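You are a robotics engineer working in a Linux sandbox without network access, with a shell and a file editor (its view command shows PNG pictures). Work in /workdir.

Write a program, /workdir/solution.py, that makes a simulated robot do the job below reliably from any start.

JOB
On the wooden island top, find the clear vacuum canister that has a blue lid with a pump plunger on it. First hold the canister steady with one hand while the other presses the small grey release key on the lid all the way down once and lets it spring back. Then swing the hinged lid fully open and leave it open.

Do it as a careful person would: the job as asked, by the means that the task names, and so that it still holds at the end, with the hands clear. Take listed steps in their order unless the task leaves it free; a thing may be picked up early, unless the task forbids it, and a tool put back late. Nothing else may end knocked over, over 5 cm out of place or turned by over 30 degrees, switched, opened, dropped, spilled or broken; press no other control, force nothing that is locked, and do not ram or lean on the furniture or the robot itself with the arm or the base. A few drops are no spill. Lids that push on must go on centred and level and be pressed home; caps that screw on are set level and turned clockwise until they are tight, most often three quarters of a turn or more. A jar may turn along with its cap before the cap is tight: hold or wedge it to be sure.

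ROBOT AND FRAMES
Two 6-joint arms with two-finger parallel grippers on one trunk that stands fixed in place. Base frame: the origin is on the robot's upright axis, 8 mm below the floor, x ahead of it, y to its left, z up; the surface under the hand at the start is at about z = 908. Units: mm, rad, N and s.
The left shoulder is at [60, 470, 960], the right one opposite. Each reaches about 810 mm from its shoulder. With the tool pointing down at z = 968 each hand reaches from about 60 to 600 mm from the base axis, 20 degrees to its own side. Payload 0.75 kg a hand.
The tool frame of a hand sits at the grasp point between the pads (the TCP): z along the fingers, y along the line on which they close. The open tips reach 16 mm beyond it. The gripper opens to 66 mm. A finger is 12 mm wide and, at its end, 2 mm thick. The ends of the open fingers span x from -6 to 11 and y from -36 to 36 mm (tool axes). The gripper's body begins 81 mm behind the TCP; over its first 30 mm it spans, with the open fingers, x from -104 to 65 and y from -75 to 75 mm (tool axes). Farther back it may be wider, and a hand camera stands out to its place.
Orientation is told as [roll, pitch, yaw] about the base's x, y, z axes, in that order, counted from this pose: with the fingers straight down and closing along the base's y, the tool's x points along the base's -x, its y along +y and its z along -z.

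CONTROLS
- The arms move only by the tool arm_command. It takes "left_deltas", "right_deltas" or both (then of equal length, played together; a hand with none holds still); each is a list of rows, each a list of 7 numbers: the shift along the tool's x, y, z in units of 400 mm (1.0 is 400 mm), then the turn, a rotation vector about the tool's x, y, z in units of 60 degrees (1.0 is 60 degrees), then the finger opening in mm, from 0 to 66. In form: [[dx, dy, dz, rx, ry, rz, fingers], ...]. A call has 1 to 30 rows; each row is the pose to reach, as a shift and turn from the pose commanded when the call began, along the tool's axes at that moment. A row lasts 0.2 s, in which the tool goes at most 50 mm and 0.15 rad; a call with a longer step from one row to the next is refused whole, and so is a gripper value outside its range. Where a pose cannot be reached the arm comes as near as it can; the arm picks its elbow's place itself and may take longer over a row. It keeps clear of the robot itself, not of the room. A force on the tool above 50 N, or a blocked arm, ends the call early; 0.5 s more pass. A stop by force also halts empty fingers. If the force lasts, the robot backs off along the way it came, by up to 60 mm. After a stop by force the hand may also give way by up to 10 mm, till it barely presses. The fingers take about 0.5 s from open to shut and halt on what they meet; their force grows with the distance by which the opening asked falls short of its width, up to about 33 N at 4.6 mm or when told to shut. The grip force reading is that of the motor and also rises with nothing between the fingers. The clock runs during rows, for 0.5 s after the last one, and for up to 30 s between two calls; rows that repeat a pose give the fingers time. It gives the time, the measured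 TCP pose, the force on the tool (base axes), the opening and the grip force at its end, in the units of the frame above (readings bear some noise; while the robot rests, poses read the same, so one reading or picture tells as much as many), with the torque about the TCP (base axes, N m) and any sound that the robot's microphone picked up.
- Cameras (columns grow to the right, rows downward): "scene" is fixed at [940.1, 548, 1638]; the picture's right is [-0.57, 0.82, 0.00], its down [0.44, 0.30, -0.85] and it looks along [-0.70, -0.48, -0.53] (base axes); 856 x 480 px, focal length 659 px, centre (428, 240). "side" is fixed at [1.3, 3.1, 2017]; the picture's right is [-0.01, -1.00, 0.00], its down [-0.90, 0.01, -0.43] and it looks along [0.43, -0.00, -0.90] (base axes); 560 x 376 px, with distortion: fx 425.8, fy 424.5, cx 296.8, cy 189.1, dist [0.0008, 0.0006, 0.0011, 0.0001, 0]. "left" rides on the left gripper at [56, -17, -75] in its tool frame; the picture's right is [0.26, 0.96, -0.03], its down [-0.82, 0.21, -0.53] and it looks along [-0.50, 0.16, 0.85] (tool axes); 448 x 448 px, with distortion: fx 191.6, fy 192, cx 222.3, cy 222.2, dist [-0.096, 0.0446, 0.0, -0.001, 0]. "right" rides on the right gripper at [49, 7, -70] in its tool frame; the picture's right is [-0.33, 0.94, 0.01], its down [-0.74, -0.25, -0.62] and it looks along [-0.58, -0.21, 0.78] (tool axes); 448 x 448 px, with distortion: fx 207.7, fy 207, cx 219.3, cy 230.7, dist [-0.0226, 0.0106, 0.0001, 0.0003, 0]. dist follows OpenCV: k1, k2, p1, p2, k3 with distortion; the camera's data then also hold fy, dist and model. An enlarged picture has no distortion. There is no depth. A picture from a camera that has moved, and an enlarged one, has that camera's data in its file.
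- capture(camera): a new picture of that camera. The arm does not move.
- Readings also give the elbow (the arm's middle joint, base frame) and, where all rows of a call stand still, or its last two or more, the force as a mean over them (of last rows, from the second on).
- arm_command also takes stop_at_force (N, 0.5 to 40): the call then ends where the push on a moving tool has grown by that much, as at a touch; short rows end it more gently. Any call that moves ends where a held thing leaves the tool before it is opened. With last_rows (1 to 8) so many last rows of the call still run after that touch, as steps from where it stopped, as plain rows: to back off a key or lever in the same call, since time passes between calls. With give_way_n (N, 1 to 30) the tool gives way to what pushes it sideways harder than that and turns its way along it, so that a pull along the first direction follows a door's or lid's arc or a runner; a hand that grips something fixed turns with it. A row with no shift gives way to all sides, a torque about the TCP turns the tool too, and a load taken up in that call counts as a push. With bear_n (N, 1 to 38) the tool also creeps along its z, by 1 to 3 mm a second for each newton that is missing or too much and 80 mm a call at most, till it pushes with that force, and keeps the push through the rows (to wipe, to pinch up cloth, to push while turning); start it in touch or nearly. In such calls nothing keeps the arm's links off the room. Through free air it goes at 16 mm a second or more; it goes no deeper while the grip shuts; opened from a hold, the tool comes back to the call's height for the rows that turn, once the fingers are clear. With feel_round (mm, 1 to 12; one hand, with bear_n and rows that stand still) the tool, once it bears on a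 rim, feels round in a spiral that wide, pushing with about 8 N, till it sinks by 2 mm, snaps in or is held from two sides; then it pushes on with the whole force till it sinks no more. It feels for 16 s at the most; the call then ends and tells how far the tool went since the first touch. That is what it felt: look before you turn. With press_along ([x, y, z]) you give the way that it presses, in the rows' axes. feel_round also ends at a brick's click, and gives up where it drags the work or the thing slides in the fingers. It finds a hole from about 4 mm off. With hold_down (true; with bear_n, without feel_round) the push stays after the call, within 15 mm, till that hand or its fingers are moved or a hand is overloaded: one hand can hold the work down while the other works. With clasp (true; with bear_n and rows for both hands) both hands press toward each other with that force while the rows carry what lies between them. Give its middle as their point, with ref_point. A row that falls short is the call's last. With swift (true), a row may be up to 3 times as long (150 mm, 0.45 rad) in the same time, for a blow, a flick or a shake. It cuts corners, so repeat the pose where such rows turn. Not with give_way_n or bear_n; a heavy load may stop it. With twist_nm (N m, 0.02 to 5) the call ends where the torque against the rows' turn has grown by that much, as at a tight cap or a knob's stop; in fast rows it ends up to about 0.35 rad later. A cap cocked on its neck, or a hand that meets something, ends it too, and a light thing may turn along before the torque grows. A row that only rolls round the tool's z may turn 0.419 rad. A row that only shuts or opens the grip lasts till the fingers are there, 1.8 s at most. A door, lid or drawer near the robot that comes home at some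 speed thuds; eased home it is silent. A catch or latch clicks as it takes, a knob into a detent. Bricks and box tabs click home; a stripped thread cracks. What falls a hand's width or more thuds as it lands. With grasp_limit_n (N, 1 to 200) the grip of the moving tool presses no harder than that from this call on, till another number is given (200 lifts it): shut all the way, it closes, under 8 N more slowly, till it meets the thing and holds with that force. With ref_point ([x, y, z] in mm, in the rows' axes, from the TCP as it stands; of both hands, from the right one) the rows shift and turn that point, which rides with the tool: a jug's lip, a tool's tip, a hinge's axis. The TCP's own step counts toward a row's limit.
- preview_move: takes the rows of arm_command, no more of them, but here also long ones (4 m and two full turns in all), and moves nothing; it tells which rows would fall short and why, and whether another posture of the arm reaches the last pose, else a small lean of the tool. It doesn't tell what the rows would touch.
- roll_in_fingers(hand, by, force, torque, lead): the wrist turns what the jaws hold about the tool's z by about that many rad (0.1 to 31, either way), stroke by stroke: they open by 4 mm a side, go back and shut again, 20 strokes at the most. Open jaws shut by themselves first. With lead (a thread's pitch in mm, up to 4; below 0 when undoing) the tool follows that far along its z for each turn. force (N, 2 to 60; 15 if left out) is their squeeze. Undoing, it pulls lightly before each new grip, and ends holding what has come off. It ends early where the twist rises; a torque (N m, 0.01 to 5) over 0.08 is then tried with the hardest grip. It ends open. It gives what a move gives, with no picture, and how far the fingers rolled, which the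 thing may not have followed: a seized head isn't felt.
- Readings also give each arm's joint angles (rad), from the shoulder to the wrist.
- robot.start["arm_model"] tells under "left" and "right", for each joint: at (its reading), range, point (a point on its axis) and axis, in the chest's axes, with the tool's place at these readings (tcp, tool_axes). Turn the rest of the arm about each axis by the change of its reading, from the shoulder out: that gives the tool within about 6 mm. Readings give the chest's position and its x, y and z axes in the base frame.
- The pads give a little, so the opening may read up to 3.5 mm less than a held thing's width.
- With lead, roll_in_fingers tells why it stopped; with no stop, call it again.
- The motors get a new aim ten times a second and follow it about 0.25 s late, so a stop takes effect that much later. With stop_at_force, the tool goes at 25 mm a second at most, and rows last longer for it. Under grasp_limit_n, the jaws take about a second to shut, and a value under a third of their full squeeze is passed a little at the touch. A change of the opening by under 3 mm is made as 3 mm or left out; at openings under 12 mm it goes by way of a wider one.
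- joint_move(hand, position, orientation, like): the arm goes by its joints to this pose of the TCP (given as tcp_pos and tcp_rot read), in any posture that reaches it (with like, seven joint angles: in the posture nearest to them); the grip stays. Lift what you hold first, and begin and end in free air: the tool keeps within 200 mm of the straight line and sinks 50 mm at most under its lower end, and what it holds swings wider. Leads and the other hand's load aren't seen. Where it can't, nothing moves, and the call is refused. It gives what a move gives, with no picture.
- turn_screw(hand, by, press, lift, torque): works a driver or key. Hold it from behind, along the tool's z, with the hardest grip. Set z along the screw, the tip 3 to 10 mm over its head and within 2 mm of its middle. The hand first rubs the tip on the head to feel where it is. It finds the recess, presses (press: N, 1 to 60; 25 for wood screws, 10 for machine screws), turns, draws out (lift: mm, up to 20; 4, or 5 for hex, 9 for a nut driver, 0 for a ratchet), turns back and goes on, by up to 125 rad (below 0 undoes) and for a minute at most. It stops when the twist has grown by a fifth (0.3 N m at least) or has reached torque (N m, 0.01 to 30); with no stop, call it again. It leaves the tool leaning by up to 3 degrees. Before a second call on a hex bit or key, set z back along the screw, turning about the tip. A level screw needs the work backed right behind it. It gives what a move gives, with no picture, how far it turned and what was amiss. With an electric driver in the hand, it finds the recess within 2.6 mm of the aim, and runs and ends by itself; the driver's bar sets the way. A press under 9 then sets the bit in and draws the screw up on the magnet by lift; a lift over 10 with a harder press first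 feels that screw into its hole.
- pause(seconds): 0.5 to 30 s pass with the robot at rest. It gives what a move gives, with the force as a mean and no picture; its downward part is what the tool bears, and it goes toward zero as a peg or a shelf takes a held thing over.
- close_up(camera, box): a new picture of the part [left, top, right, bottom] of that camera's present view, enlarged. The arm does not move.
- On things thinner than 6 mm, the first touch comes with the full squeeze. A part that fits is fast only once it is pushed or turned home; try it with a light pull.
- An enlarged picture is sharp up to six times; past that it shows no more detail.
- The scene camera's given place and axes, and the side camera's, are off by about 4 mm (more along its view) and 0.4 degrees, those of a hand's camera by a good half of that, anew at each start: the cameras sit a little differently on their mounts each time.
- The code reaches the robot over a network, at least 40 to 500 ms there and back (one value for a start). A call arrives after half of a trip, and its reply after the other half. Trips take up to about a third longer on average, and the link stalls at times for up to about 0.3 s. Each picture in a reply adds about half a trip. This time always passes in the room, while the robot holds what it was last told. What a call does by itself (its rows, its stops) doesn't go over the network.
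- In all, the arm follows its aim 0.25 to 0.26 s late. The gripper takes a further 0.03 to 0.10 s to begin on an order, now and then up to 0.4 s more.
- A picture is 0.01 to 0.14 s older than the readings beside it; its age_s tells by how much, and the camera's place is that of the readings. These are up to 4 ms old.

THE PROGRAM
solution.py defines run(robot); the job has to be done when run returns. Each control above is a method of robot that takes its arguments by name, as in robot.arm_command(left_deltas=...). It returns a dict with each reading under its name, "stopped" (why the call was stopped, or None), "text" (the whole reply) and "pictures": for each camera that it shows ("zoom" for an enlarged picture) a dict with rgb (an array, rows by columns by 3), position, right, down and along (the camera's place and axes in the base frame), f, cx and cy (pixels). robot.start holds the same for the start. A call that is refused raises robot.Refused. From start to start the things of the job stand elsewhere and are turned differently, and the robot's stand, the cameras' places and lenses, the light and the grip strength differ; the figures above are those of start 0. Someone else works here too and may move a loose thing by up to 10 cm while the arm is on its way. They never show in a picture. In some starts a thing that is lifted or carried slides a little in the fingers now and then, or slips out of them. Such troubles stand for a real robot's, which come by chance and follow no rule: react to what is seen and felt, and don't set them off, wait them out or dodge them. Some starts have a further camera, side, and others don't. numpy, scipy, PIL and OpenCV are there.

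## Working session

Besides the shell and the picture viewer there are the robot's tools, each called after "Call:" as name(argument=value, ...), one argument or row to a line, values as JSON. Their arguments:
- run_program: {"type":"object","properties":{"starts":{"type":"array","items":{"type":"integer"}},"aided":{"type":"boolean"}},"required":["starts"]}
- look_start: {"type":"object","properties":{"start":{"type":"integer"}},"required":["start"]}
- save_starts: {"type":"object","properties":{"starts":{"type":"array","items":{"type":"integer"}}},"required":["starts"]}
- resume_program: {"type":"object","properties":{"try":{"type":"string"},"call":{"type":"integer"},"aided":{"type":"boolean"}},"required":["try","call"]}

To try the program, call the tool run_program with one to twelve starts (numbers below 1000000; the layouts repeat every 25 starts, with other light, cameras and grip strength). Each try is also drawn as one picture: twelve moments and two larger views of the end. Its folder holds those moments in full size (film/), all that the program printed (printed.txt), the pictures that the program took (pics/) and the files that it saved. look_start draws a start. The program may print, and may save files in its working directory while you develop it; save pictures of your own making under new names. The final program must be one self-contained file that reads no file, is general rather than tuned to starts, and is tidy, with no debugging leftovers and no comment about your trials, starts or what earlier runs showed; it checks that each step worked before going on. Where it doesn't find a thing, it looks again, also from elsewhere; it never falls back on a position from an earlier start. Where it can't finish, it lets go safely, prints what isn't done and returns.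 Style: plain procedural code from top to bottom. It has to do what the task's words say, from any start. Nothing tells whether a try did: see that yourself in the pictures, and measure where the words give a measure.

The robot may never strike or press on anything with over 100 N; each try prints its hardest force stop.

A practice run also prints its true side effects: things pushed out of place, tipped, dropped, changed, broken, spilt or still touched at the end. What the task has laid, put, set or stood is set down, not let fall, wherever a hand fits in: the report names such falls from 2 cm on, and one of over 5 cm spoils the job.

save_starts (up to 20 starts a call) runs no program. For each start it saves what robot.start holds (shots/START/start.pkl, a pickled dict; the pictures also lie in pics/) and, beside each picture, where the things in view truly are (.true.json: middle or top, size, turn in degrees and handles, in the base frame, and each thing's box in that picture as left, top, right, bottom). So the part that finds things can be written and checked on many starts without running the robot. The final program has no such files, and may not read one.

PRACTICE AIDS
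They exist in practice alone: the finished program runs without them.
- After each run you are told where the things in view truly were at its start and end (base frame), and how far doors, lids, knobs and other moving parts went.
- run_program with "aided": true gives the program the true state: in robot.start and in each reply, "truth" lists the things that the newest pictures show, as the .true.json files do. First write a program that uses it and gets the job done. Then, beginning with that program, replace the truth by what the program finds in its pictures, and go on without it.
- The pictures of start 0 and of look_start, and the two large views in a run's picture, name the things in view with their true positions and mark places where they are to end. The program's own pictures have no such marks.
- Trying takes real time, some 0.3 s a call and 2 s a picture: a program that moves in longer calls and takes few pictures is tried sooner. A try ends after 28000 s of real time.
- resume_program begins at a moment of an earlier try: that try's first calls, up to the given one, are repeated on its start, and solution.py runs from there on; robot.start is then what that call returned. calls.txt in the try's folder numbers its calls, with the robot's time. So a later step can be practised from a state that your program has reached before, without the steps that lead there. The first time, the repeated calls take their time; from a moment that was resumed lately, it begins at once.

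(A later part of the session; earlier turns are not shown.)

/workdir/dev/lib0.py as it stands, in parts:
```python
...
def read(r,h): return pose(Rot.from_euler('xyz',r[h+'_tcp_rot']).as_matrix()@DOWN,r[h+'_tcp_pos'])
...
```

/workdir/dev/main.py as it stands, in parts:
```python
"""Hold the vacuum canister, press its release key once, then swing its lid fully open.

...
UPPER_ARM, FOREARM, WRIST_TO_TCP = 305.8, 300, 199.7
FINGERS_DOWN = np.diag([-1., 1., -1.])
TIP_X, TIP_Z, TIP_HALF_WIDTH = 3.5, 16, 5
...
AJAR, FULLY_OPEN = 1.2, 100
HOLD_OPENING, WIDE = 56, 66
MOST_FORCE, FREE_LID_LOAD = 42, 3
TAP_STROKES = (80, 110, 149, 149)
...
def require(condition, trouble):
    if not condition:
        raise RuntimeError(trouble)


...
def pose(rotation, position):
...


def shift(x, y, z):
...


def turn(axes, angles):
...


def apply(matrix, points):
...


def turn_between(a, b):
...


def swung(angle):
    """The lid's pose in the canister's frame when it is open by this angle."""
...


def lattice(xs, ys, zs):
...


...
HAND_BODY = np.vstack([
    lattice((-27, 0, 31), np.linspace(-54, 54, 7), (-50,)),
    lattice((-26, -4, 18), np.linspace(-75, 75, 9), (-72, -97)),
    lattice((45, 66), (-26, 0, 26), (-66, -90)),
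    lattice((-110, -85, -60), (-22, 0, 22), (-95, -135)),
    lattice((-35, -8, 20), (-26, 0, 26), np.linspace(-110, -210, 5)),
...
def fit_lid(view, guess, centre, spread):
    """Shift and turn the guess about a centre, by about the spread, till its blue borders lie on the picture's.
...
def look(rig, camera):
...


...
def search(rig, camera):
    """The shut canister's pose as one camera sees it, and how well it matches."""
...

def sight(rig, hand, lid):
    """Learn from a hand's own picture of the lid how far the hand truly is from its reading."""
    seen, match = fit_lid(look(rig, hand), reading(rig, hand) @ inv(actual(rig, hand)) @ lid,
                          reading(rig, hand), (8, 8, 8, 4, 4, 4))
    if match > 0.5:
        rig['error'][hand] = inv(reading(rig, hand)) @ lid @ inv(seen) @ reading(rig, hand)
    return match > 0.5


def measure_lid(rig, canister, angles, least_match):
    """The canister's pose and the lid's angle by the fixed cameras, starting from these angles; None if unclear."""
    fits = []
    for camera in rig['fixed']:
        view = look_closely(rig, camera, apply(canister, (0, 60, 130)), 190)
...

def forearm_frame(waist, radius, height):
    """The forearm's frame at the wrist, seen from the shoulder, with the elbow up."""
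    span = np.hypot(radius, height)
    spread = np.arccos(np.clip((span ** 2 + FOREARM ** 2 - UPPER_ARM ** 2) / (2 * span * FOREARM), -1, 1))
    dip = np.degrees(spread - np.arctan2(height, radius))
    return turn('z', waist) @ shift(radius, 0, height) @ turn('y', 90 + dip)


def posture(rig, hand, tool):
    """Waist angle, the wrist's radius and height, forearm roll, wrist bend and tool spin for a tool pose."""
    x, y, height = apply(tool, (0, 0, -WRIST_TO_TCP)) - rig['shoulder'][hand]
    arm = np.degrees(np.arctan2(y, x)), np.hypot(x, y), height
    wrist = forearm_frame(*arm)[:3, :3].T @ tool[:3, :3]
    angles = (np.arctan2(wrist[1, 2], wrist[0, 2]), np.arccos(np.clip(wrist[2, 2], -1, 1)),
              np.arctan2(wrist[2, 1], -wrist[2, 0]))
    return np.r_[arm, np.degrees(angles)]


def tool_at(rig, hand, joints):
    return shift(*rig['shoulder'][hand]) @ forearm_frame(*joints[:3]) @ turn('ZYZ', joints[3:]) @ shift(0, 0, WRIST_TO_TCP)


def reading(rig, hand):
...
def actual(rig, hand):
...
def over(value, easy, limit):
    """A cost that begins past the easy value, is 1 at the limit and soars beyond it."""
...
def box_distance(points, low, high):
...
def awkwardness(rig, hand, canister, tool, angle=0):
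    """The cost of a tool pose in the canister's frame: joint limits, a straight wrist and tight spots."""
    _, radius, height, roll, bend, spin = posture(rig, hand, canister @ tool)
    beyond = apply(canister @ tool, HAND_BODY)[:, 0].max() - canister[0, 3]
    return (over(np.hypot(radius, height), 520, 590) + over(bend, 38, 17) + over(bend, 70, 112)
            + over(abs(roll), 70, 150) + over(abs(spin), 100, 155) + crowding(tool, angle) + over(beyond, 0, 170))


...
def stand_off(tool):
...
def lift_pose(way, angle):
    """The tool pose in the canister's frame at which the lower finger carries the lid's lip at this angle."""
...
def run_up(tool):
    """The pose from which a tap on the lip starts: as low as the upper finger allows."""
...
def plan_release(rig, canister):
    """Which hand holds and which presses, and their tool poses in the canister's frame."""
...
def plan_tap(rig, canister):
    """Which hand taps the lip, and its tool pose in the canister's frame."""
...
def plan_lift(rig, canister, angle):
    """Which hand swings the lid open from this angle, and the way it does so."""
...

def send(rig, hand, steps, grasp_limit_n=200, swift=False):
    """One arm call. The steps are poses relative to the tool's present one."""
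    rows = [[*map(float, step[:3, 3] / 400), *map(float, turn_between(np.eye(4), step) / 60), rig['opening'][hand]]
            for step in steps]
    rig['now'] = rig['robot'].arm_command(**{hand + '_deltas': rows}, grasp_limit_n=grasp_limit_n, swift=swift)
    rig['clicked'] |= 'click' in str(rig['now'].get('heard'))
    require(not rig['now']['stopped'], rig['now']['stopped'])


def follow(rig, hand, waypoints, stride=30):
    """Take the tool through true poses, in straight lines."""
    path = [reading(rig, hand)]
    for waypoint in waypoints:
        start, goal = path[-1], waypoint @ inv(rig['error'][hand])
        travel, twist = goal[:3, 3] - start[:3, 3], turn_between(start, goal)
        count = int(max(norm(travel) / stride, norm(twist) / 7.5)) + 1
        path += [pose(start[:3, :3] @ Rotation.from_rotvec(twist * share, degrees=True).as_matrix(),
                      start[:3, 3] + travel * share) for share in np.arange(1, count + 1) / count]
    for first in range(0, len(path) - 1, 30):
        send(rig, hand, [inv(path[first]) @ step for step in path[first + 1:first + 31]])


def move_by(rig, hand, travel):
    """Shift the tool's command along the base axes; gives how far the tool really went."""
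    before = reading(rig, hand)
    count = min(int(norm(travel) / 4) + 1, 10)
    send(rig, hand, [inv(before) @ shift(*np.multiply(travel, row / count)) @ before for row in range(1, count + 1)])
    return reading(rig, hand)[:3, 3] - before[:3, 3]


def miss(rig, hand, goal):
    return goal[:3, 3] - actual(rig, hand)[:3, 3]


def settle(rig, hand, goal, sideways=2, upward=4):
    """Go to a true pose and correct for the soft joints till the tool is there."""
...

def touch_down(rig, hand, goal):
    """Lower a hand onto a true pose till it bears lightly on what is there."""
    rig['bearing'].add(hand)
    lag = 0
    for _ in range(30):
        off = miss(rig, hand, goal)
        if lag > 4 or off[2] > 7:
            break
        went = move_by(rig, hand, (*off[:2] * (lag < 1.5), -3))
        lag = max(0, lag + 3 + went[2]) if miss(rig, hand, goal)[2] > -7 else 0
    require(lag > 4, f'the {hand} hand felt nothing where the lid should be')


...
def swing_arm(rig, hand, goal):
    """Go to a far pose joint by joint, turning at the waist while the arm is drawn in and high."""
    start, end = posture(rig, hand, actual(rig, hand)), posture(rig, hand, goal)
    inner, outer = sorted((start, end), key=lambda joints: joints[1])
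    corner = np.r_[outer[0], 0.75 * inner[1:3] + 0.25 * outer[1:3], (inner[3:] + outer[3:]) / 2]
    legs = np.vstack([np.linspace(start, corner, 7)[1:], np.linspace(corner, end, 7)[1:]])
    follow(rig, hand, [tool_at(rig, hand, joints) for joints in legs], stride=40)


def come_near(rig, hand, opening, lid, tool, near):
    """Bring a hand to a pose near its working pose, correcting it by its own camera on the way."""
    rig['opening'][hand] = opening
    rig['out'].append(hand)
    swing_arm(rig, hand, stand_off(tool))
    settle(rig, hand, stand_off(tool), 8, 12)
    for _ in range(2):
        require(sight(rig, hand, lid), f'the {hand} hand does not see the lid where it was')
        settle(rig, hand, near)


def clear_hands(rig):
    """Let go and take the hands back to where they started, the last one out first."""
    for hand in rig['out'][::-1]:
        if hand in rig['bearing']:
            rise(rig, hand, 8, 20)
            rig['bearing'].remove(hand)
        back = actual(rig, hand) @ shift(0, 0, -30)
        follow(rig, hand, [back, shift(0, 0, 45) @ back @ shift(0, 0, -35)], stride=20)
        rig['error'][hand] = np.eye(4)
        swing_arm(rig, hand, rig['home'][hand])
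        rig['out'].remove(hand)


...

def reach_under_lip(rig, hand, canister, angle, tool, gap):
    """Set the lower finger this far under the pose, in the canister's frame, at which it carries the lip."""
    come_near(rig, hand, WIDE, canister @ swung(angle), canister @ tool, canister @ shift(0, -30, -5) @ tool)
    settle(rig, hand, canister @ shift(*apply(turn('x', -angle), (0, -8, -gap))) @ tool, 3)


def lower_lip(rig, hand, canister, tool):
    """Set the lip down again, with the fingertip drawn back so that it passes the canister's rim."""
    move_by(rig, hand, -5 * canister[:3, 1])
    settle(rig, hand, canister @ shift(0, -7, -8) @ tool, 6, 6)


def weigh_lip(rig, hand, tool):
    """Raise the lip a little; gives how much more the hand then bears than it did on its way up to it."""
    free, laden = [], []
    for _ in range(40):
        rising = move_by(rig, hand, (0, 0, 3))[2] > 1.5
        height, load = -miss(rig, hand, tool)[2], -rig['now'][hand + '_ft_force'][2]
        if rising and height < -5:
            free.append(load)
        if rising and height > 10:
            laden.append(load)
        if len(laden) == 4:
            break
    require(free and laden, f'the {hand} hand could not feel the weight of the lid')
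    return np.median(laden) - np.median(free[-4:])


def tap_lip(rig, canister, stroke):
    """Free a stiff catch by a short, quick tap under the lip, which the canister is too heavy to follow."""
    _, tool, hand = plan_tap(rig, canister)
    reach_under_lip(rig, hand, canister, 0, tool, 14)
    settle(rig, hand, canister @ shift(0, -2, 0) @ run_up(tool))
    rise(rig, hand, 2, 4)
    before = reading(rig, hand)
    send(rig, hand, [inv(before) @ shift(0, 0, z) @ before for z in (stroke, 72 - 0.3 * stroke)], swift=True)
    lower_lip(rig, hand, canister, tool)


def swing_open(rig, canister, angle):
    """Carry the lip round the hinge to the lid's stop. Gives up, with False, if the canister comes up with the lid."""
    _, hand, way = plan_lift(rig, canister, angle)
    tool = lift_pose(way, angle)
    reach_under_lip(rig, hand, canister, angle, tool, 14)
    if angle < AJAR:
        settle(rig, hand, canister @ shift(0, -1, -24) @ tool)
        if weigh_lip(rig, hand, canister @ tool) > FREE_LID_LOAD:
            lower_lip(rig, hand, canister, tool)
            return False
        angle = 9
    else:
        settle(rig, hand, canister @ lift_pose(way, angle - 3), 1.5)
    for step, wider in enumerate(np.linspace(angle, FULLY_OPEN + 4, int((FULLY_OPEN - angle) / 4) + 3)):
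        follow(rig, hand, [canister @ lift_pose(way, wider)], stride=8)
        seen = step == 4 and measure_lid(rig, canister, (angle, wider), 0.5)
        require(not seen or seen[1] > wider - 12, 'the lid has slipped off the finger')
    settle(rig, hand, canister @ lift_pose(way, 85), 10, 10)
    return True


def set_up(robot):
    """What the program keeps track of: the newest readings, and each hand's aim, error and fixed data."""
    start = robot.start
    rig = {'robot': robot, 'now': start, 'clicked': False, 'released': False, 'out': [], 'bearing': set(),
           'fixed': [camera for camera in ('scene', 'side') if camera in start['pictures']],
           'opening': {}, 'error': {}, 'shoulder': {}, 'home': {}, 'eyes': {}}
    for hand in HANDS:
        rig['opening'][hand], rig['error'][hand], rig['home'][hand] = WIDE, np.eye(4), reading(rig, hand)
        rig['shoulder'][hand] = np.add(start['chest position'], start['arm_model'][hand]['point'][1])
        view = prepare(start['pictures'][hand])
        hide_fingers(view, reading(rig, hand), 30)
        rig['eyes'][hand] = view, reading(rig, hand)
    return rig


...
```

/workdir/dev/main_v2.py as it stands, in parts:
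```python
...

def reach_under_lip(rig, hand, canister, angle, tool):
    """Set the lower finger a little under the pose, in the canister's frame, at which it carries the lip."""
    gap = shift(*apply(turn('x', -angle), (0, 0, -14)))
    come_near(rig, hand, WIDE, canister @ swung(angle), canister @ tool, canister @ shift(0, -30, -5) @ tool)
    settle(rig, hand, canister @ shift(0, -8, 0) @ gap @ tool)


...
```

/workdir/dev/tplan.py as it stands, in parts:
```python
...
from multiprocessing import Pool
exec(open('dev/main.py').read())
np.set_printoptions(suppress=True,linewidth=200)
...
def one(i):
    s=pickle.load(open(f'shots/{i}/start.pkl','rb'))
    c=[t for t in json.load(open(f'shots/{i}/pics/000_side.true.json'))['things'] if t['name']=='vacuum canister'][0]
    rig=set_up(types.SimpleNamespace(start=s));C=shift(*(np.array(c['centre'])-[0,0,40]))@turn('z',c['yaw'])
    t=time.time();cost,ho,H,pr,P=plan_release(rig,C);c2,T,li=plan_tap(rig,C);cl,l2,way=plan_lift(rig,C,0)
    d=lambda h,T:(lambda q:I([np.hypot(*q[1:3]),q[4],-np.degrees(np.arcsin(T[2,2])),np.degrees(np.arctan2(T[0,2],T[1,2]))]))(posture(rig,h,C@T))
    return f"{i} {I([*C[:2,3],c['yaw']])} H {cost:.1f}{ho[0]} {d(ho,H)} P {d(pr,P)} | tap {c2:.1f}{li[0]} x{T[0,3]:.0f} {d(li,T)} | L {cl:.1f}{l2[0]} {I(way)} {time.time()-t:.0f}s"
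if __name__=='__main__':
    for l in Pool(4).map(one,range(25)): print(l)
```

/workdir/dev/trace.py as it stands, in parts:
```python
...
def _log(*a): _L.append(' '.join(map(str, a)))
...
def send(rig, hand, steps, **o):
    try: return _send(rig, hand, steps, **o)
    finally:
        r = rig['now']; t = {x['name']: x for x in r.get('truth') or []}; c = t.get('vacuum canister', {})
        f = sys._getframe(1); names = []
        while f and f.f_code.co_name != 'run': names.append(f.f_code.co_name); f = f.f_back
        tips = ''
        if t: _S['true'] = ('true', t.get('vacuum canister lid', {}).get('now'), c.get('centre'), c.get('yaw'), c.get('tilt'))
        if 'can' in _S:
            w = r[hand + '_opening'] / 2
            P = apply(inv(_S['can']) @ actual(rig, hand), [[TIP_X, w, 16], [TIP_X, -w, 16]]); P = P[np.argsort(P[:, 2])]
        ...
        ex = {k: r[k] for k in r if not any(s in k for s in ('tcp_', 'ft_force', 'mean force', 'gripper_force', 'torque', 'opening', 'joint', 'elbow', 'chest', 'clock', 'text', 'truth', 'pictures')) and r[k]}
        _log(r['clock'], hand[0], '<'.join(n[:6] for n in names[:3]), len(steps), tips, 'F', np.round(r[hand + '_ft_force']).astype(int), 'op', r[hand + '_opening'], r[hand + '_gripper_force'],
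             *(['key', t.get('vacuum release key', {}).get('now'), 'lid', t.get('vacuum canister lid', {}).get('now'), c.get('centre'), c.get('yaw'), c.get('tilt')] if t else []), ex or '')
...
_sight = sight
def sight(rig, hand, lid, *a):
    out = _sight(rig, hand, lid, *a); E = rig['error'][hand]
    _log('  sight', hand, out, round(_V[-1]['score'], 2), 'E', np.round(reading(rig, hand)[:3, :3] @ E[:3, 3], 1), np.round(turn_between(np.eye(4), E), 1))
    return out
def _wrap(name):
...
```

```bash
cd /workdir && cat > dev/ed.py <<'E'
import re
s=open('dev/main.py').read()
def put(name,new):
    global s
    m=re.search(r'^def '+name+r'\(.*?(?=^def |^# -----|\Z)',s,re.S|re.M); s=s[:m.start()]+(new.strip('\n')+'\n\n\n' if new else '')+s[m.end():]
def rep(a,b):
    global s
    assert s.count(a)==1,(s.count(a),a)
    s=s.replace(a,b)
def save():
    open('dev/main.py','w').write(s.rstrip('\n')+'\n')
    open('solution.py','w').write(s.rstrip('\n')+'\n'+open('dev/trace.py').read())
E
cp dev/main.py dev/main_v3.py; python3 - <<'E'
exec(open('dev/ed.py').read())
rep("FINGERS_DOWN = np","JOINT_SLACK = np.array([0.1, 0.55, 0.4, 0.25, 0.25, 0])\nFINGERS_DOWN = np")
put('forearm_frame','''
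def wrist_frame(waist, shoulder, elbow):
    """The forearm's frame at the wrist, seen from the shoulder."""
    return turn('ZY', (waist, -shoulder)) @ shift(UPPER_ARM, 0, 0) @ turn('y', 90 + elbow) @ shift(0, 0, FOREARM)
''')
put('posture','''
def posture(rig, hand, tool):
    """Waist, shoulder, elbow, forearm roll, wrist bend and tool spin for a tool pose, with the elbow up."""
    x, y, z = apply(tool, (0, 0, -WRIST_TO_TCP)) - rig['shoulder'][hand]
    elbow = np.arccos(np.clip((norm((x, y, z)) ** 2 - UPPER_ARM ** 2 - FOREARM ** 2) / (2 * UPPER_ARM * FOREARM), -1, 1))
    shoulder = np.arctan2(z, np.hypot(x, y)) + np.arctan2(np.sin(elbow), UPPER_ARM / FOREARM + np.cos(elbow))
    arm = np.degrees((np.arctan2(y, x), shoulder, elbow))
    wrist = wrist_frame(*arm)[:3, :3].T @ tool[:3, :3]
    angles = (np.arctan2(wrist[1, 2], wrist[0, 2]), np.arccos(np.clip(wrist[2, 2], -1, 1)),
              np.arctan2(wrist[2, 1], -wrist[2, 0]))
    return np.r_[arm, np.degrees(angles)]
''')
rep("forearm_frame(*joints[:3])","wrist_frame(*joints[:3])")
rep("_, radius, height, roll, bend, spin =","_, _, elbow, roll, bend, spin =")
rep("over(np.hypot(radius, height), 520, 590)","over(elbow, 64, 26)")
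put('send','''
def send(rig, hand, steps, grasp_limit_n=200, swift=False):
    """One arm call. The steps are poses relative to the one last commanded."""
    rows = [[*map(float, step[:3, 3] / 400), *map(float, turn_between(np.eye(4), step) / 60), rig['opening'][hand]]
            for step in steps]
    rig['now'] = rig['robot'].arm_command(**{hand + '_deltas': rows}, grasp_limit_n=grasp_limit_n, swift=swift)
    rig['clicked'] |= 'click' in str(rig['now'].get('heard'))
    require(not rig['now']['stopped'], rig['now']['stopped'])


def subdivide(poses, stride):
    """The same path in straight steps that are no longer than the stride and turn less than a row may."""
    path = poses[:1]
    for start, goal in zip(poses, poses[1:]):
        travel, twist = goal[:3, 3] - start[:3, 3], turn_between(start, goal)
        count = int(max(norm(travel) / stride, norm(twist) / 7.5)) + 1
        path += [pose(start[:3, :3] @ Rotation.from_rotvec(twist * share, degrees=True).as_matrix(),
                      start[:3, 3] + travel * share) for share in np.arange(1, count + 1) / count]
    return path
''')
put('follow','''
def follow(rig, hand, waypoints, stride):
    """Take the tool through true poses. Friction makes each joint trail its command, so the command leads it."""
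    path = subdivide([actual(rig, hand), *waypoints], stride)
    joints = [posture(rig, hand, tool @ inv(rig['error'][hand])) for tool in path]
    commands = [tool_at(rig, hand, joints[0] + rig['lead'][hand])]
    for before, after in zip(joints, joints[1:]):
        rig['lead'][hand] = np.clip(rig['lead'][hand] + 8 * (after - before), -JOINT_SLACK, JOINT_SLACK)
        commands.append(tool_at(rig, hand, after + rig['lead'][hand]))
    commands = subdivide(commands, stride + 8)
    for first in range(0, len(commands) - 1, 30):
        send(rig, hand, [inv(commands[first]) @ command for command in commands[first + 1:first + 31]])
''')
put('move_by','''
def move_by(rig, hand, travel):
    """Shift the tool along the base axes; gives how far it really went."""
    before = actual(rig, hand)
    follow(rig, hand, [shift(*travel) @ before], 5)
    return -miss(rig, hand, before)
''')
put('miss','')
rep('def move_by(','''def miss(rig, hand, goal):
    return goal[:3, 3] - actual(rig, hand)[:3, 3]


def move_by(''')
put('settle','''
def settle(rig, hand, goal, within=2.5):
    """Go to a true pose and correct till the tool is there."""
    for _ in range(8):
        follow(rig, hand, [goal], 12)
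        if norm(miss(rig, hand, goal)) < within:
            return
    require(norm(miss(rig, hand, goal)) < 3 * within, f'the {hand} hand cannot get to its place')
''')
put('touch_down','''
def lower(rig, hand, goal):
    """Lower a hand in small steps to a true pose; tells whether it came to bear on something before that."""
    lag = -6
    for _ in range(30):
        off = miss(rig, hand, goal)
        if lag > 4 or off[2] > 0:
            break
        went = move_by(rig, hand, (*np.clip(off[:2], -3, 3) * (lag < 1.5), -3))
        lag = max(0, lag + 2.5 + went[2])
    return lag > 4


def touch_down(rig, hand, goal):
    """Lower a hand onto a true pose till it bears lightly on what is there."""
    rig['bearing'].add(hand)
    touched = lower(rig, hand, shift(0, 0, -7) @ goal)
    require(touched and miss(rig, hand, goal)[2] > -8, f'the {hand} hand did not feel the lid where it should be')
''')
rep("inner, outer = sorted((start, end), key=lambda joints: joints[1])","outer, inner = sorted((start, end), key=lambda joints: joints[1])")
rep("for joints in legs], stride=40)","for joints in legs], 40)")
rep("shift(0, 0, -35)], stride=20)","shift(0, 0, -35)], 20)")
rep("settle(rig, hand, stand_off(tool), 8, 12)","settle(rig, hand, stand_off(tool), 10)")
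put('sight','''
def sight(rig, hand, lid):
    """Learn from a hand's own picture of the lid how far the hand truly is from its reading."""
    view, tool = look(rig, hand), reading(rig, hand)
    fits = []
    for offset in sorted(lattice(*[(0, -20, 20)] * 3), key=norm):
        fits.append(fit_lid(view, shift(*offset) @ tool @ inv(actual(rig, hand)) @ lid, tool, (8, 8, 8, 4, 4, 4)))
        if fits[-1][1] > 0.75:
            break
    seen, match = max(fits, key=lambda fit: fit[1])
    require(match > 0.55, f'the {hand} hand does not see the lid where it was')
    rig['error'][hand] = inv(tool) @ lid @ inv(seen) @ tool
''')
rep("        require(sight(rig, hand, lid), f'the {hand} hand does not see the lid where it was')\n","        sight(rig, hand, lid)\n")
put('lower_lip','')
put('weigh_lip','''
def weigh_lip(rig, hand, tool):
    """Raise the lip a little; gives how much more the hand then bears than it did on its way up to it."""
    free, laden = [], []
    for _ in range(30):
        rising = move_by(rig, hand, (0, 0, 3))[2] > 1.5
        height, load = -miss(rig, hand, tool)[2], -rig['now'][hand + '_ft_force'][2]
        if rising and height < -4:
            free.append(load)
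        if rising and height > 5:
            laden.append(load)
        if len(laden) == 2:
            break
    require(free and laden, f'the {hand} hand could not feel the weight of the lid')
    return np.mean(laden) - np.median(free[-5:])
''')
put('reach_under_lip','''
def reach_under_lip(rig, hand, canister, angle, tool):
    """Set the lower finger a little under the pose, in the canister's frame, at which it carries the lip."""
    come_near(rig, hand, WIDE, canister @ swung(angle), canister @ tool, canister @ shift(0, -30, -5) @ tool)
    settle(rig, hand, canister @ shift(*apply(turn('x', -angle), (0, -7, -14))) @ tool, 4)
''')
put('tap_lip','''
def tap_lip(rig, canister, stroke):
    """Free a stiff catch by a short, quick tap under the lip, which the canister is too heavy to follow."""
    _, tool, hand = plan_tap(rig, canister)
    reach_under_lip(rig, hand, canister, 0, tool)
    settle(rig, hand, canister @ shift(0, -1, 0) @ run_up(tool))
    move_by(rig, hand, (0, 0, 2))
    before = reading(rig, hand)
    send(rig, hand, [inv(before) @ shift(0, 0, z) @ before for z in (stroke, 72 - 0.3 * stroke)], swift=True)
    rig['lead'][hand] *= -1
    lower(rig, hand, canister @ shift(0, -2, -2) @ tool)
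''')
put('swing_open','''
def carry_lip(rig, hand, canister, way, angle):
    """Carry the lip round the hinge to the lid's stop, checking on the way that the lid keeps up."""
    lag = 0
    for aim in (25, 90, FULLY_OPEN + 2):
        if aim + lag > angle:
            arc = np.linspace(angle, aim + lag, int((aim + lag - angle) / 3) + 2)
            follow(rig, hand, [canister @ lift_pose(way, wider) for wider in arc], 9)
            seen = aim < FULLY_OPEN and measure_lid(rig, canister, (angle, aim), 0.6)
            angle = aim + lag
            lag = angle - seen[1] if seen else 3
            require(lag < 14, 'the lid has slipped off the finger')
    follow(rig, hand, [canister @ lift_pose(way, 85)], 12)


def swing_open(rig, canister, angle):
    """Swing the lid open by its lip. Sets it down again, and gives False, if the canister comes up with it."""
    _, hand, way = plan_lift(rig, canister, angle)
    tool = lift_pose(way, angle)
    reach_under_lip(rig, hand, canister, angle, tool)
    if angle < AJAR:
        settle(rig, hand, canister @ shift(0, 0, -24) @ tool)
        if weigh_lip(rig, hand, canister @ tool) > FREE_LID_LOAD:
            lower(rig, hand, canister @ shift(0, -1, -2) @ tool)
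            return False
        angle = 6
    else:
        settle(rig, hand, canister @ lift_pose(way, angle - 3))
    carry_lip(rig, hand, canister, way, angle)
    return True
''')
rep("'opening': {}, 'error': {}, 'shoulder'","'opening': {}, 'error': {}, 'lead': {}, 'shoulder'")
rep("        rig['opening'][hand], rig['error'][hand], rig['home'][hand] = WIDE, np.eye(4), reading(rig, hand)\n","        rig['opening'][hand], rig['error'][hand], rig['lead'][hand] = WIDE, np.eye(4), np.zeros(6)\n        rig['home'][hand] = reading(rig, hand)\n")
rep("MOST_FORCE, FREE_LID_LOAD = 42, 3","MOST_FORCE, FREE_LID_LOAD = 42, 2.8")
t=open('dev/trace.py').read()
t=t.replace("""    out = _sight(rig, hand, lid, *a); E = rig['error'][hand]
    _log('  sight', hand, out, round(_V[-1]['score'], 2), 'E', np.round(reading(rig, hand)[:3, :3] @ E[:3, 3], 1), np.round(turn_between(np.eye(4), E), 1))
    return out""","""    try: _sight(rig, hand, lid, *a)
    finally:
        E = rig['error'][hand]
        _log('  sight', hand, len(_V) - 1, round(_V[-1]['score'], 2), 'E', np.round(reading(rig, hand)[:3, :3] @ E[:3, 3], 1), np.round(turn_between(np.eye(4), E), 1))""")
t=t.replace("'<'.join(n[:6] for n in names[:3])","'<'.join(n[:6] for n in [n for n in names if n not in ('follow', 'move_by', 'g')][:2])")
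open('dev/trace.py','w').write(t)
save()
E
cat > dev/tpath.py <<'E'
import json,pickle,time,types,sys
from multiprocessing import Pool
exec(open('dev/main.py').read())
np.set_printoptions(suppress=True,linewidth=200)
I=lambda a:','.join(str(int(round(x))) for x in a)
PTS=np.vstack([HAND_BODY,lattice((-6,11),(-36,36),(16,))])
def one(i):
    global follow
    s=pickle.load(open(f'shots/{i}/start.pkl','rb'))
    th={}
    for cam in ('side','scene','left','right'):
        try: th.update({t['name']:t for t in json.load(open(f'shots/{i}/pics/000_{cam}.true.json'))['things']})
        except FileNotFoundError: pass
    c=th['vacuum canister']
    rig=set_up(types.SimpleNamespace(start=s));C=shift(*(np.array(c['centre'])-[0,0,40]))@turn('z',c['yaw'])
    cost,ho,H,pr,P=plan_release(rig,C);c2,T,li=plan_tap(rig,C);cl,l2,way=plan_lift(rig,C,0)
    got=[]
    follow=lambda rig,hand,w,st: got.append(w)
    out=f'{i} {cost:.1f} {c2:.1f} {cl:.1f}:'
    for hand,tool in ((ho,H),(pr,P),(li,T),(l2,lift_pose(way,0))):
        assert np.allclose(tool_at(rig,hand,posture(rig,hand,C@tool)),C@tool,atol=1e-3)
        swing_arm(rig,hand,stand_off(C@tool));path=subdivide(got[-1],15)
        p=np.vstack([apply(inv(C)@t,PTS) for t in path])
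        d=min(box_distance(p,(-75,-79,0),(75,65,92)).min(),box_distance(p,(-19,-19,92),(19,19,210)).min())
        path+=[C@tool,C@shift(0,0,-35)@tool]
        arm=lambda t:np.linspace(apply(t,(0,0,-200)),rig['shoulder'][hand]+apply(wrist_frame(*posture(rig,hand,t)[:3]),(0,0,-300)),8)
        q=np.vstack([apply(t,PTS) for t in path]);a=np.vstack([arm(t) for t in path])
        dist=lambda q,t:box_distance(apply(inv(shift(*t['centre'])@turn('z',t['yaw'])),q),-np.array(t['size'])/2,np.array(t['size'])/2).min()
        o=min([(min(dist(q,t),dist(a,t)-35),n) for n,t in th.items() if 'size' in t and n!='vacuum canister'] or [(999,'')])
        out+=f' | {hand[0]} can {d:.0f} tab {p[:,2].min():.0f}'+(f' {o[1]} {o[0]:.0f}' if o[0]<70 else '')
    return out
if __name__=='__main__':
    for l in Pool(4).map(one,range(25)): print(l)
E
OMP_NUM_THREADS=1 python3 dev/tpath.py
```

```text
0 2.0 0.8 1.7: | r can 62 tab 129 green shaker lid 33 | l can 55 tab 194 | l can 70 tab 144 | l can 56 tab 120
1 1.7 1.1 2.6: | r can 67 tab 119 green shaker lid 29 | l can 62 tab 194 | l can 70 tab 144 | l can 70 tab 144
2 2.5 1.4 1.8: | l can 66 tab 143 | r can 75 tab 187 | l can 68 tab 141 | r can 56 tab 124
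3 2.2 1.6 1.4: | l can 62 tab 129 | r can 56 tab 194 | l can 70 tab 144 | r can 62 tab 135
4 1.5 1.2 1.3: | r can 67 tab 119 | l can 62 tab 194 | l can 68 tab 143 | l can 68 tab 143
5 2.4 1.3 1.9: | l can 49 tab 150 | r can 71 tab 174 | r can 68 tab 141 | l can 51 tab 110
6 2.2 1.1 1.5: | r can 59 tab 115 | l can 62 tab 194 | l can 70 tab 144 | l can 70 tab 144
7 2.4 2.5 2.6: | r can 54 tab 138 | l can 78 tab 187 | l can 62 tab 135 | l can 62 tab 135
8 1.8 1.5 2.0: | r can 54 tab 138 | l can 69 tab 194 | l can 68 tab 143 | l can 68 tab 143
9 2.1 1.3 1.4: | l can 71 tab 122 | r can 63 tab 184 | r can 68 tab 141 | r can 62 tab 132
10 2.0 0.8 2.1: | r can 59 tab 115 green shaker lid 32 | l can 62 tab 194 | l can 70 tab 144 | l can 70 tab 144
11 2.4 1.3 1.7: | l can 48 tab 154 | r can 69 tab 174 | r can 68 tab 141 | l can 56 tab 124
12 4.7 2.4 1.9: | l can 61 tab 115 | r can 45 tab 174 | r can 62 tab 135 | r can 62 tab 135
13 3.9 1.8 1.6: | l can 67 tab 119 | r can 45 tab 174 | r can 68 tab 143 | r can 68 tab 143
14 4.5 3.9 3.3: | r can 49 tab 150 | l can 39 tab 174 | r can 62 tab 135 | r can 56 tab 124
15 2.5 1.2 2.2: | l can 49 tab 150 | r can 71 tab 174 | r can 70 tab 144 | r can 64 tab 118
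16 1.2 2.3 1.7: | r can 55 tab 135 | l can 62 tab 194 | l can 53 tab 135 | l can 53 tab 135
17 3.1 1.5 1.7: | l can 64 tab 135 | r can 46 tab 187 | r can 70 tab 144 | r can 70 tab 144
18 29.1 3.4 3.8: | r can 59 tab 115 | l can 10 tab 163 | r can 62 tab 135 | l can 52 tab 122
19 3.2 1.5 2.5: | l can 57 tab 134 whey protein pouch 44 | r can 56 tab 187 | l can 68 tab 141 | r can 56 tab 124
20 1.9 1.2 1.3: | l can 64 tab 134 | r can 63 tab 184 | r can 68 tab 141 | l can 56 tab 124
21 4.1 2.4 2.0: | l can 64 tab 129 | r can 45 tab 174 | r can 68 tab 143 | r can 62 tab 135
22 2.7 1.6 1.2: | l can 52 tab 120 | r can 65 tab 194 | l can 68 tab 141 | r can 62 tab 135
23 2.1 0.9 2.2: | r can 59 tab 115 | l can 62 tab 194 | l can 70 tab 144 | l can 67 tab 121
24 2.0 1.6 2.8: | r can 67 tab 119 | l can 62 tab 194 | l can 68 tab 143 | l can 68 tab 143
```

```bash
cd /workdir && python3 - <<'E'
import json,numpy as np
for i in range(25):
    th={}
    for cam in ('side','scene','left','right'):
        try: th.update({t['name']:t for t in json.load(open(f'shots/{i}/pics/000_{cam}.true.json'))['things']})
        except FileNotFoundError: pass
    c=np.array(th['vacuum canister']['centre'])
    o=sorted((np.linalg.norm(np.array(t['centre'][:2])-c[:2]),n,t) for n,t in th.items() if 'size' in t and n!='vacuum canister' and 'lid' not in n)
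    print(i,c[:2].astype(int),'; '.join(f"{n.split()[-2][:5]}-{n.split()[-1][:5]} {int(d)} ({t['centre'][0]:.0f},{t['centre'][1]:.0f})" for d,n,t in o if d<360))
E
```

```text
0 [474  55] shake-bottl 290 (596,-209)
1 [442 -52] shake-bottl 275 (588,-286)
2 [516  55] 
3 [481  16] 
4 [500  36] 
5 [501  32] 
6 [466  83] 
7 [ 470 -106] powde-scoop 291 (594,-370)
8 [474 -54] 
9 [436 -33] 
10 [515  23] shake-bottl 349 (564,-323)
11 [478  18] 
12 [475 -59] powde-scoop 351 (590,-391)
13 [449  -8] 
14 [396  74] 
15 [476 -13] 
16 [453 112] 
17 [448  14] 
18 [529 207] 
19 [530  14] 
20 [460 -18] 
21 [451 -51] 
22 [500 -73] 
23 [523  35] 
24 [485 -60] 
```

Call:
run_program(
  starts=[12,14,15,18],
  aided=true,
)

```text
start 12: the program ran to its end; ended at 174 s after 147 calls; force stops 0; side effects: none; picture: runs/020_start12/film.png
truly, at the start (base frame, mm): vacuum canister middle [475.0, -59.0, 940.0], turned 25.0 degrees; vacuum release key middle [537.0, -74.0, 995.0], slid to -0.0 (shut 0.0, open 3.0); vacuum canister lid middle [477.0, -64.0, 989.0], turned to -0.0 degrees (shut 0.0, open 100.0); green shaker lid middle [576.0, -529.0, 1092.0], turned -97.0 degrees; green shaker bottle middle [576.0, -529.0, 983.0], turned -97.0 degrees; powder scoop middle [590.0, -391.0, 908.0], turned -91.0 degrees; protein tub lid middle [703.0, -559.0, 1016.0], turned -97.0 degrees
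truly, at the end (base frame, mm): vacuum canister middle [475.0, -64.0, 940.0], turned 24.0 degrees; vacuum release key middle [481.0, 43.0, 1090.0], slid to -0.0 (shut 0.0, open 3.0); vacuum canister lid middle [441.0, 11.0, 1058.0], turned to 100.0 degrees (shut 0.0, open 100.0); green shaker lid middle [576.0, -529.0, 1092.0], turned -97.0 degrees; green shaker bottle middle [576.0, -529.0, 983.0], turned -97.0 degrees; powder scoop middle [590.0, -391.0, 908.0], turned -91.0 degrees; vacuum pump plunger middle [401.0, 99.0, 1035.0], slid to -0.0 (shut 0.0, open 40.0); protein tub lid middle [703.0, -559.0, 1016.0], turned -97.0 degrees
truly, parts that move: vacuum release key slides from 0 (shut) to 3 (open) mm: -0 at the start, -0 to 3 on the way, -0 at the end; vacuum canister lid turns from 0 (shut) to 100 (open) degrees: -0 at the start, -0 to 100 on the way, 100 at the end; vacuum pump plunger slides from 0 (shut) to 40 (open) mm: -0 at the start, -0 to -0 on the way, -0 at the end; island left drawer slides from 0 (shut) to 300 (open) mm: 0 at the start, 0 to 0 on the way, 0 at the end
The catch is stiff, so the lip gets a tap.
Done: the key was pressed and the lid stands open by 100 degrees.

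start 14: the program ran to its end; ended at 282 s after 173 calls; force stops 0; side effects: vacuum box was pushed out of place; picture: runs/020_start14/film.png
truly, at the start (base frame, mm): vacuum canister middle [396.0, 74.0, 949.0], turned 46.0 degrees; vacuum release key middle [459.0, 82.0, 1004.0], slid to -0.0 (shut 0.0, open 3.0); vacuum canister lid middle [400.0, 69.0, 997.0], turned to -0.0 degrees (shut 0.0, open 100.0); green shaker lid middle [592.0, -493.0, 1101.0], turned -94.0 degrees; green shaker bottle middle [592.0, -493.0, 992.0], turned -94.0 degrees; powder scoop middle [600.0, -355.0, 917.0], turned -88.0 degrees; vacuum pump plunger middle [396.0, 74.0, 1097.0], slid to -0.0 (shut 0.0, open 40.0); protein tub lid middle [721.0, -517.0, 1025.0], turned -94.0 degrees
truly, at the end (base frame, mm): vacuum canister middle [451.0, -70.0, 949.0], turned 61.0 degrees; vacuum release key middle [393.0, 20.0, 1099.0], slid to -0.0 (shut 0.0, open 3.0); vacuum canister lid middle [380.0, -30.0, 1067.0], turned to 100.0 degrees (shut 0.0, open 100.0); green shaker lid middle [592.0, -493.0, 1101.0], turned -94.0 degrees; green shaker bottle middle [592.0, -493.0, 992.0], turned -94.0 degrees; powder scoop middle [600.0, -355.0, 917.0], turned -88.0 degrees; protein tub lid middle [721.0, -517.0, 1025.0], turned -94.0 degrees
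truly, parts that move: vacuum release key slides from 0 (shut) to 3 (open) mm: -0 at the start, -0 to 3 on the way, -0 at the end; vacuum canister lid turns from 0 (shut) to 100 (open) degrees: -0 at the start, -0 to 100 on the way, 100 at the end; vacuum pump plunger slides from 0 (shut) to 40 (open) mm: -0 at the start, -0 to -0 on the way, -0 at the end; island left drawer slides from 0 (shut) to 300 (open) mm: 0 at the start, 0 to 0 on the way, 0 at the end
Starting this step again: the right hand did not feel the lid where it should be
The catch is stiff, so the lip gets a tap.
Done: the key was pressed and the lid stands open by 99 degrees.

start 15: the program ran to its end; ended at 182 s after 134 calls; force stops 0; side effects: none; picture: runs/020_start15/film.png
truly, at the start (base frame, mm): vacuum canister middle [476.0, -13.0, 943.0], turned -25.0 degrees; vacuum release key middle [504.0, -70.0, 998.0], slid to -0.0 (shut 0.0, open 3.0); vacuum canister lid middle [473.0, -18.0, 991.0], turned to -0.0 degrees (shut 0.0, open 100.0); green shaker lid middle [681.0, -407.0, 1094.0], turned -86.0 degrees; green shaker bottle middle [681.0, -407.0, 985.0], turned -86.0 degrees
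truly, at the end (base frame, mm): vacuum canister middle [476.0, -8.0, 943.0], turned -27.0 degrees; vacuum release key middle [564.0, 53.0, 1092.0], slid to -0.0 (shut 0.0, open 3.0); vacuum canister lid middle [513.0, 64.0, 1060.0], turned to 100.0 degrees (shut 0.0, open 100.0); green shaker lid middle [681.0, -407.0, 1094.0], turned -86.0 degrees; vacuum pump plunger middle [557.0, 150.0, 1037.0], slid to -0.0 (shut 0.0, open 40.0); green shaker bottle middle [681.0, -407.0, 985.0], turned -86.0 degrees
truly, parts that move: vacuum release key slides from 0 (shut) to 3 (open) mm: -0 at the start, -0 to 3 on the way, -0 at the end; vacuum canister lid turns from 0 (shut) to 100 (open) degrees: -0 at the start, -0 to 100 on the way, 100 at the end; vacuum pump plunger slides from 0 (shut) to 40 (open) mm: -0 at the start, -0 to -0 on the way, -0 at the end; island left drawer slides from 0 (shut) to 300 (open) mm: 0 at the start, 0 to 0 on the way, 0 at the end
The catch is stiff, so the lip gets a tap.
Done: the key was pressed and the lid stands open by 99 degrees.

start 18: the program ran to its end; ended at 132 s after 98 calls; force stops 0; side effects: none; picture: runs/020_start18/film.png
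truly, at the start (base frame, mm): vacuum canister middle [529.0, 207.0, 935.0], turned 13.0 degrees; vacuum release key middle [586.0, 179.0, 990.0], slid to -0.0 (shut 0.0, open 3.0); vacuum canister lid middle [530.0, 201.0, 983.0], turned to -0.0 degrees (shut 0.0, open 100.0); vacuum pump plunger middle [529.0, 207.0, 1082.0], slid to -0.0 (shut 0.0, open 40.0)
truly, at the end (base frame, mm): vacuum canister middle [528.0, 215.0, 935.0], turned 11.0 degrees; vacuum release key middle [560.0, 317.0, 1085.0], slid to -0.0 (shut 0.0, open 3.0); vacuum canister lid middle [513.0, 295.0, 1053.0], turned to 100.0 degrees (shut 0.0, open 100.0); vacuum pump plunger middle [495.0, 390.0, 1029.0], slid to -0.0 (shut 0.0, open 40.0)
truly, parts that move: vacuum release key slides from 0 (shut) to 3 (open) mm: -0 at the start, -0 to 3 on the way, -0 at the end; vacuum canister lid turns from 0 (shut) to 100 (open) degrees: -0 at the start, -0 to 100 on the way, 100 at the end; vacuum pump plunger slides from 0 (shut) to 40 (open) mm: -0 at the start, -0 to -0 on the way, -0 at the end; island left drawer slides from 0 (shut) to 300 (open) mm: 0 at the start, 0 to 0 on the way, 0 at the end
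Done: the key was pressed and the lid stands open by 100 degrees.
```

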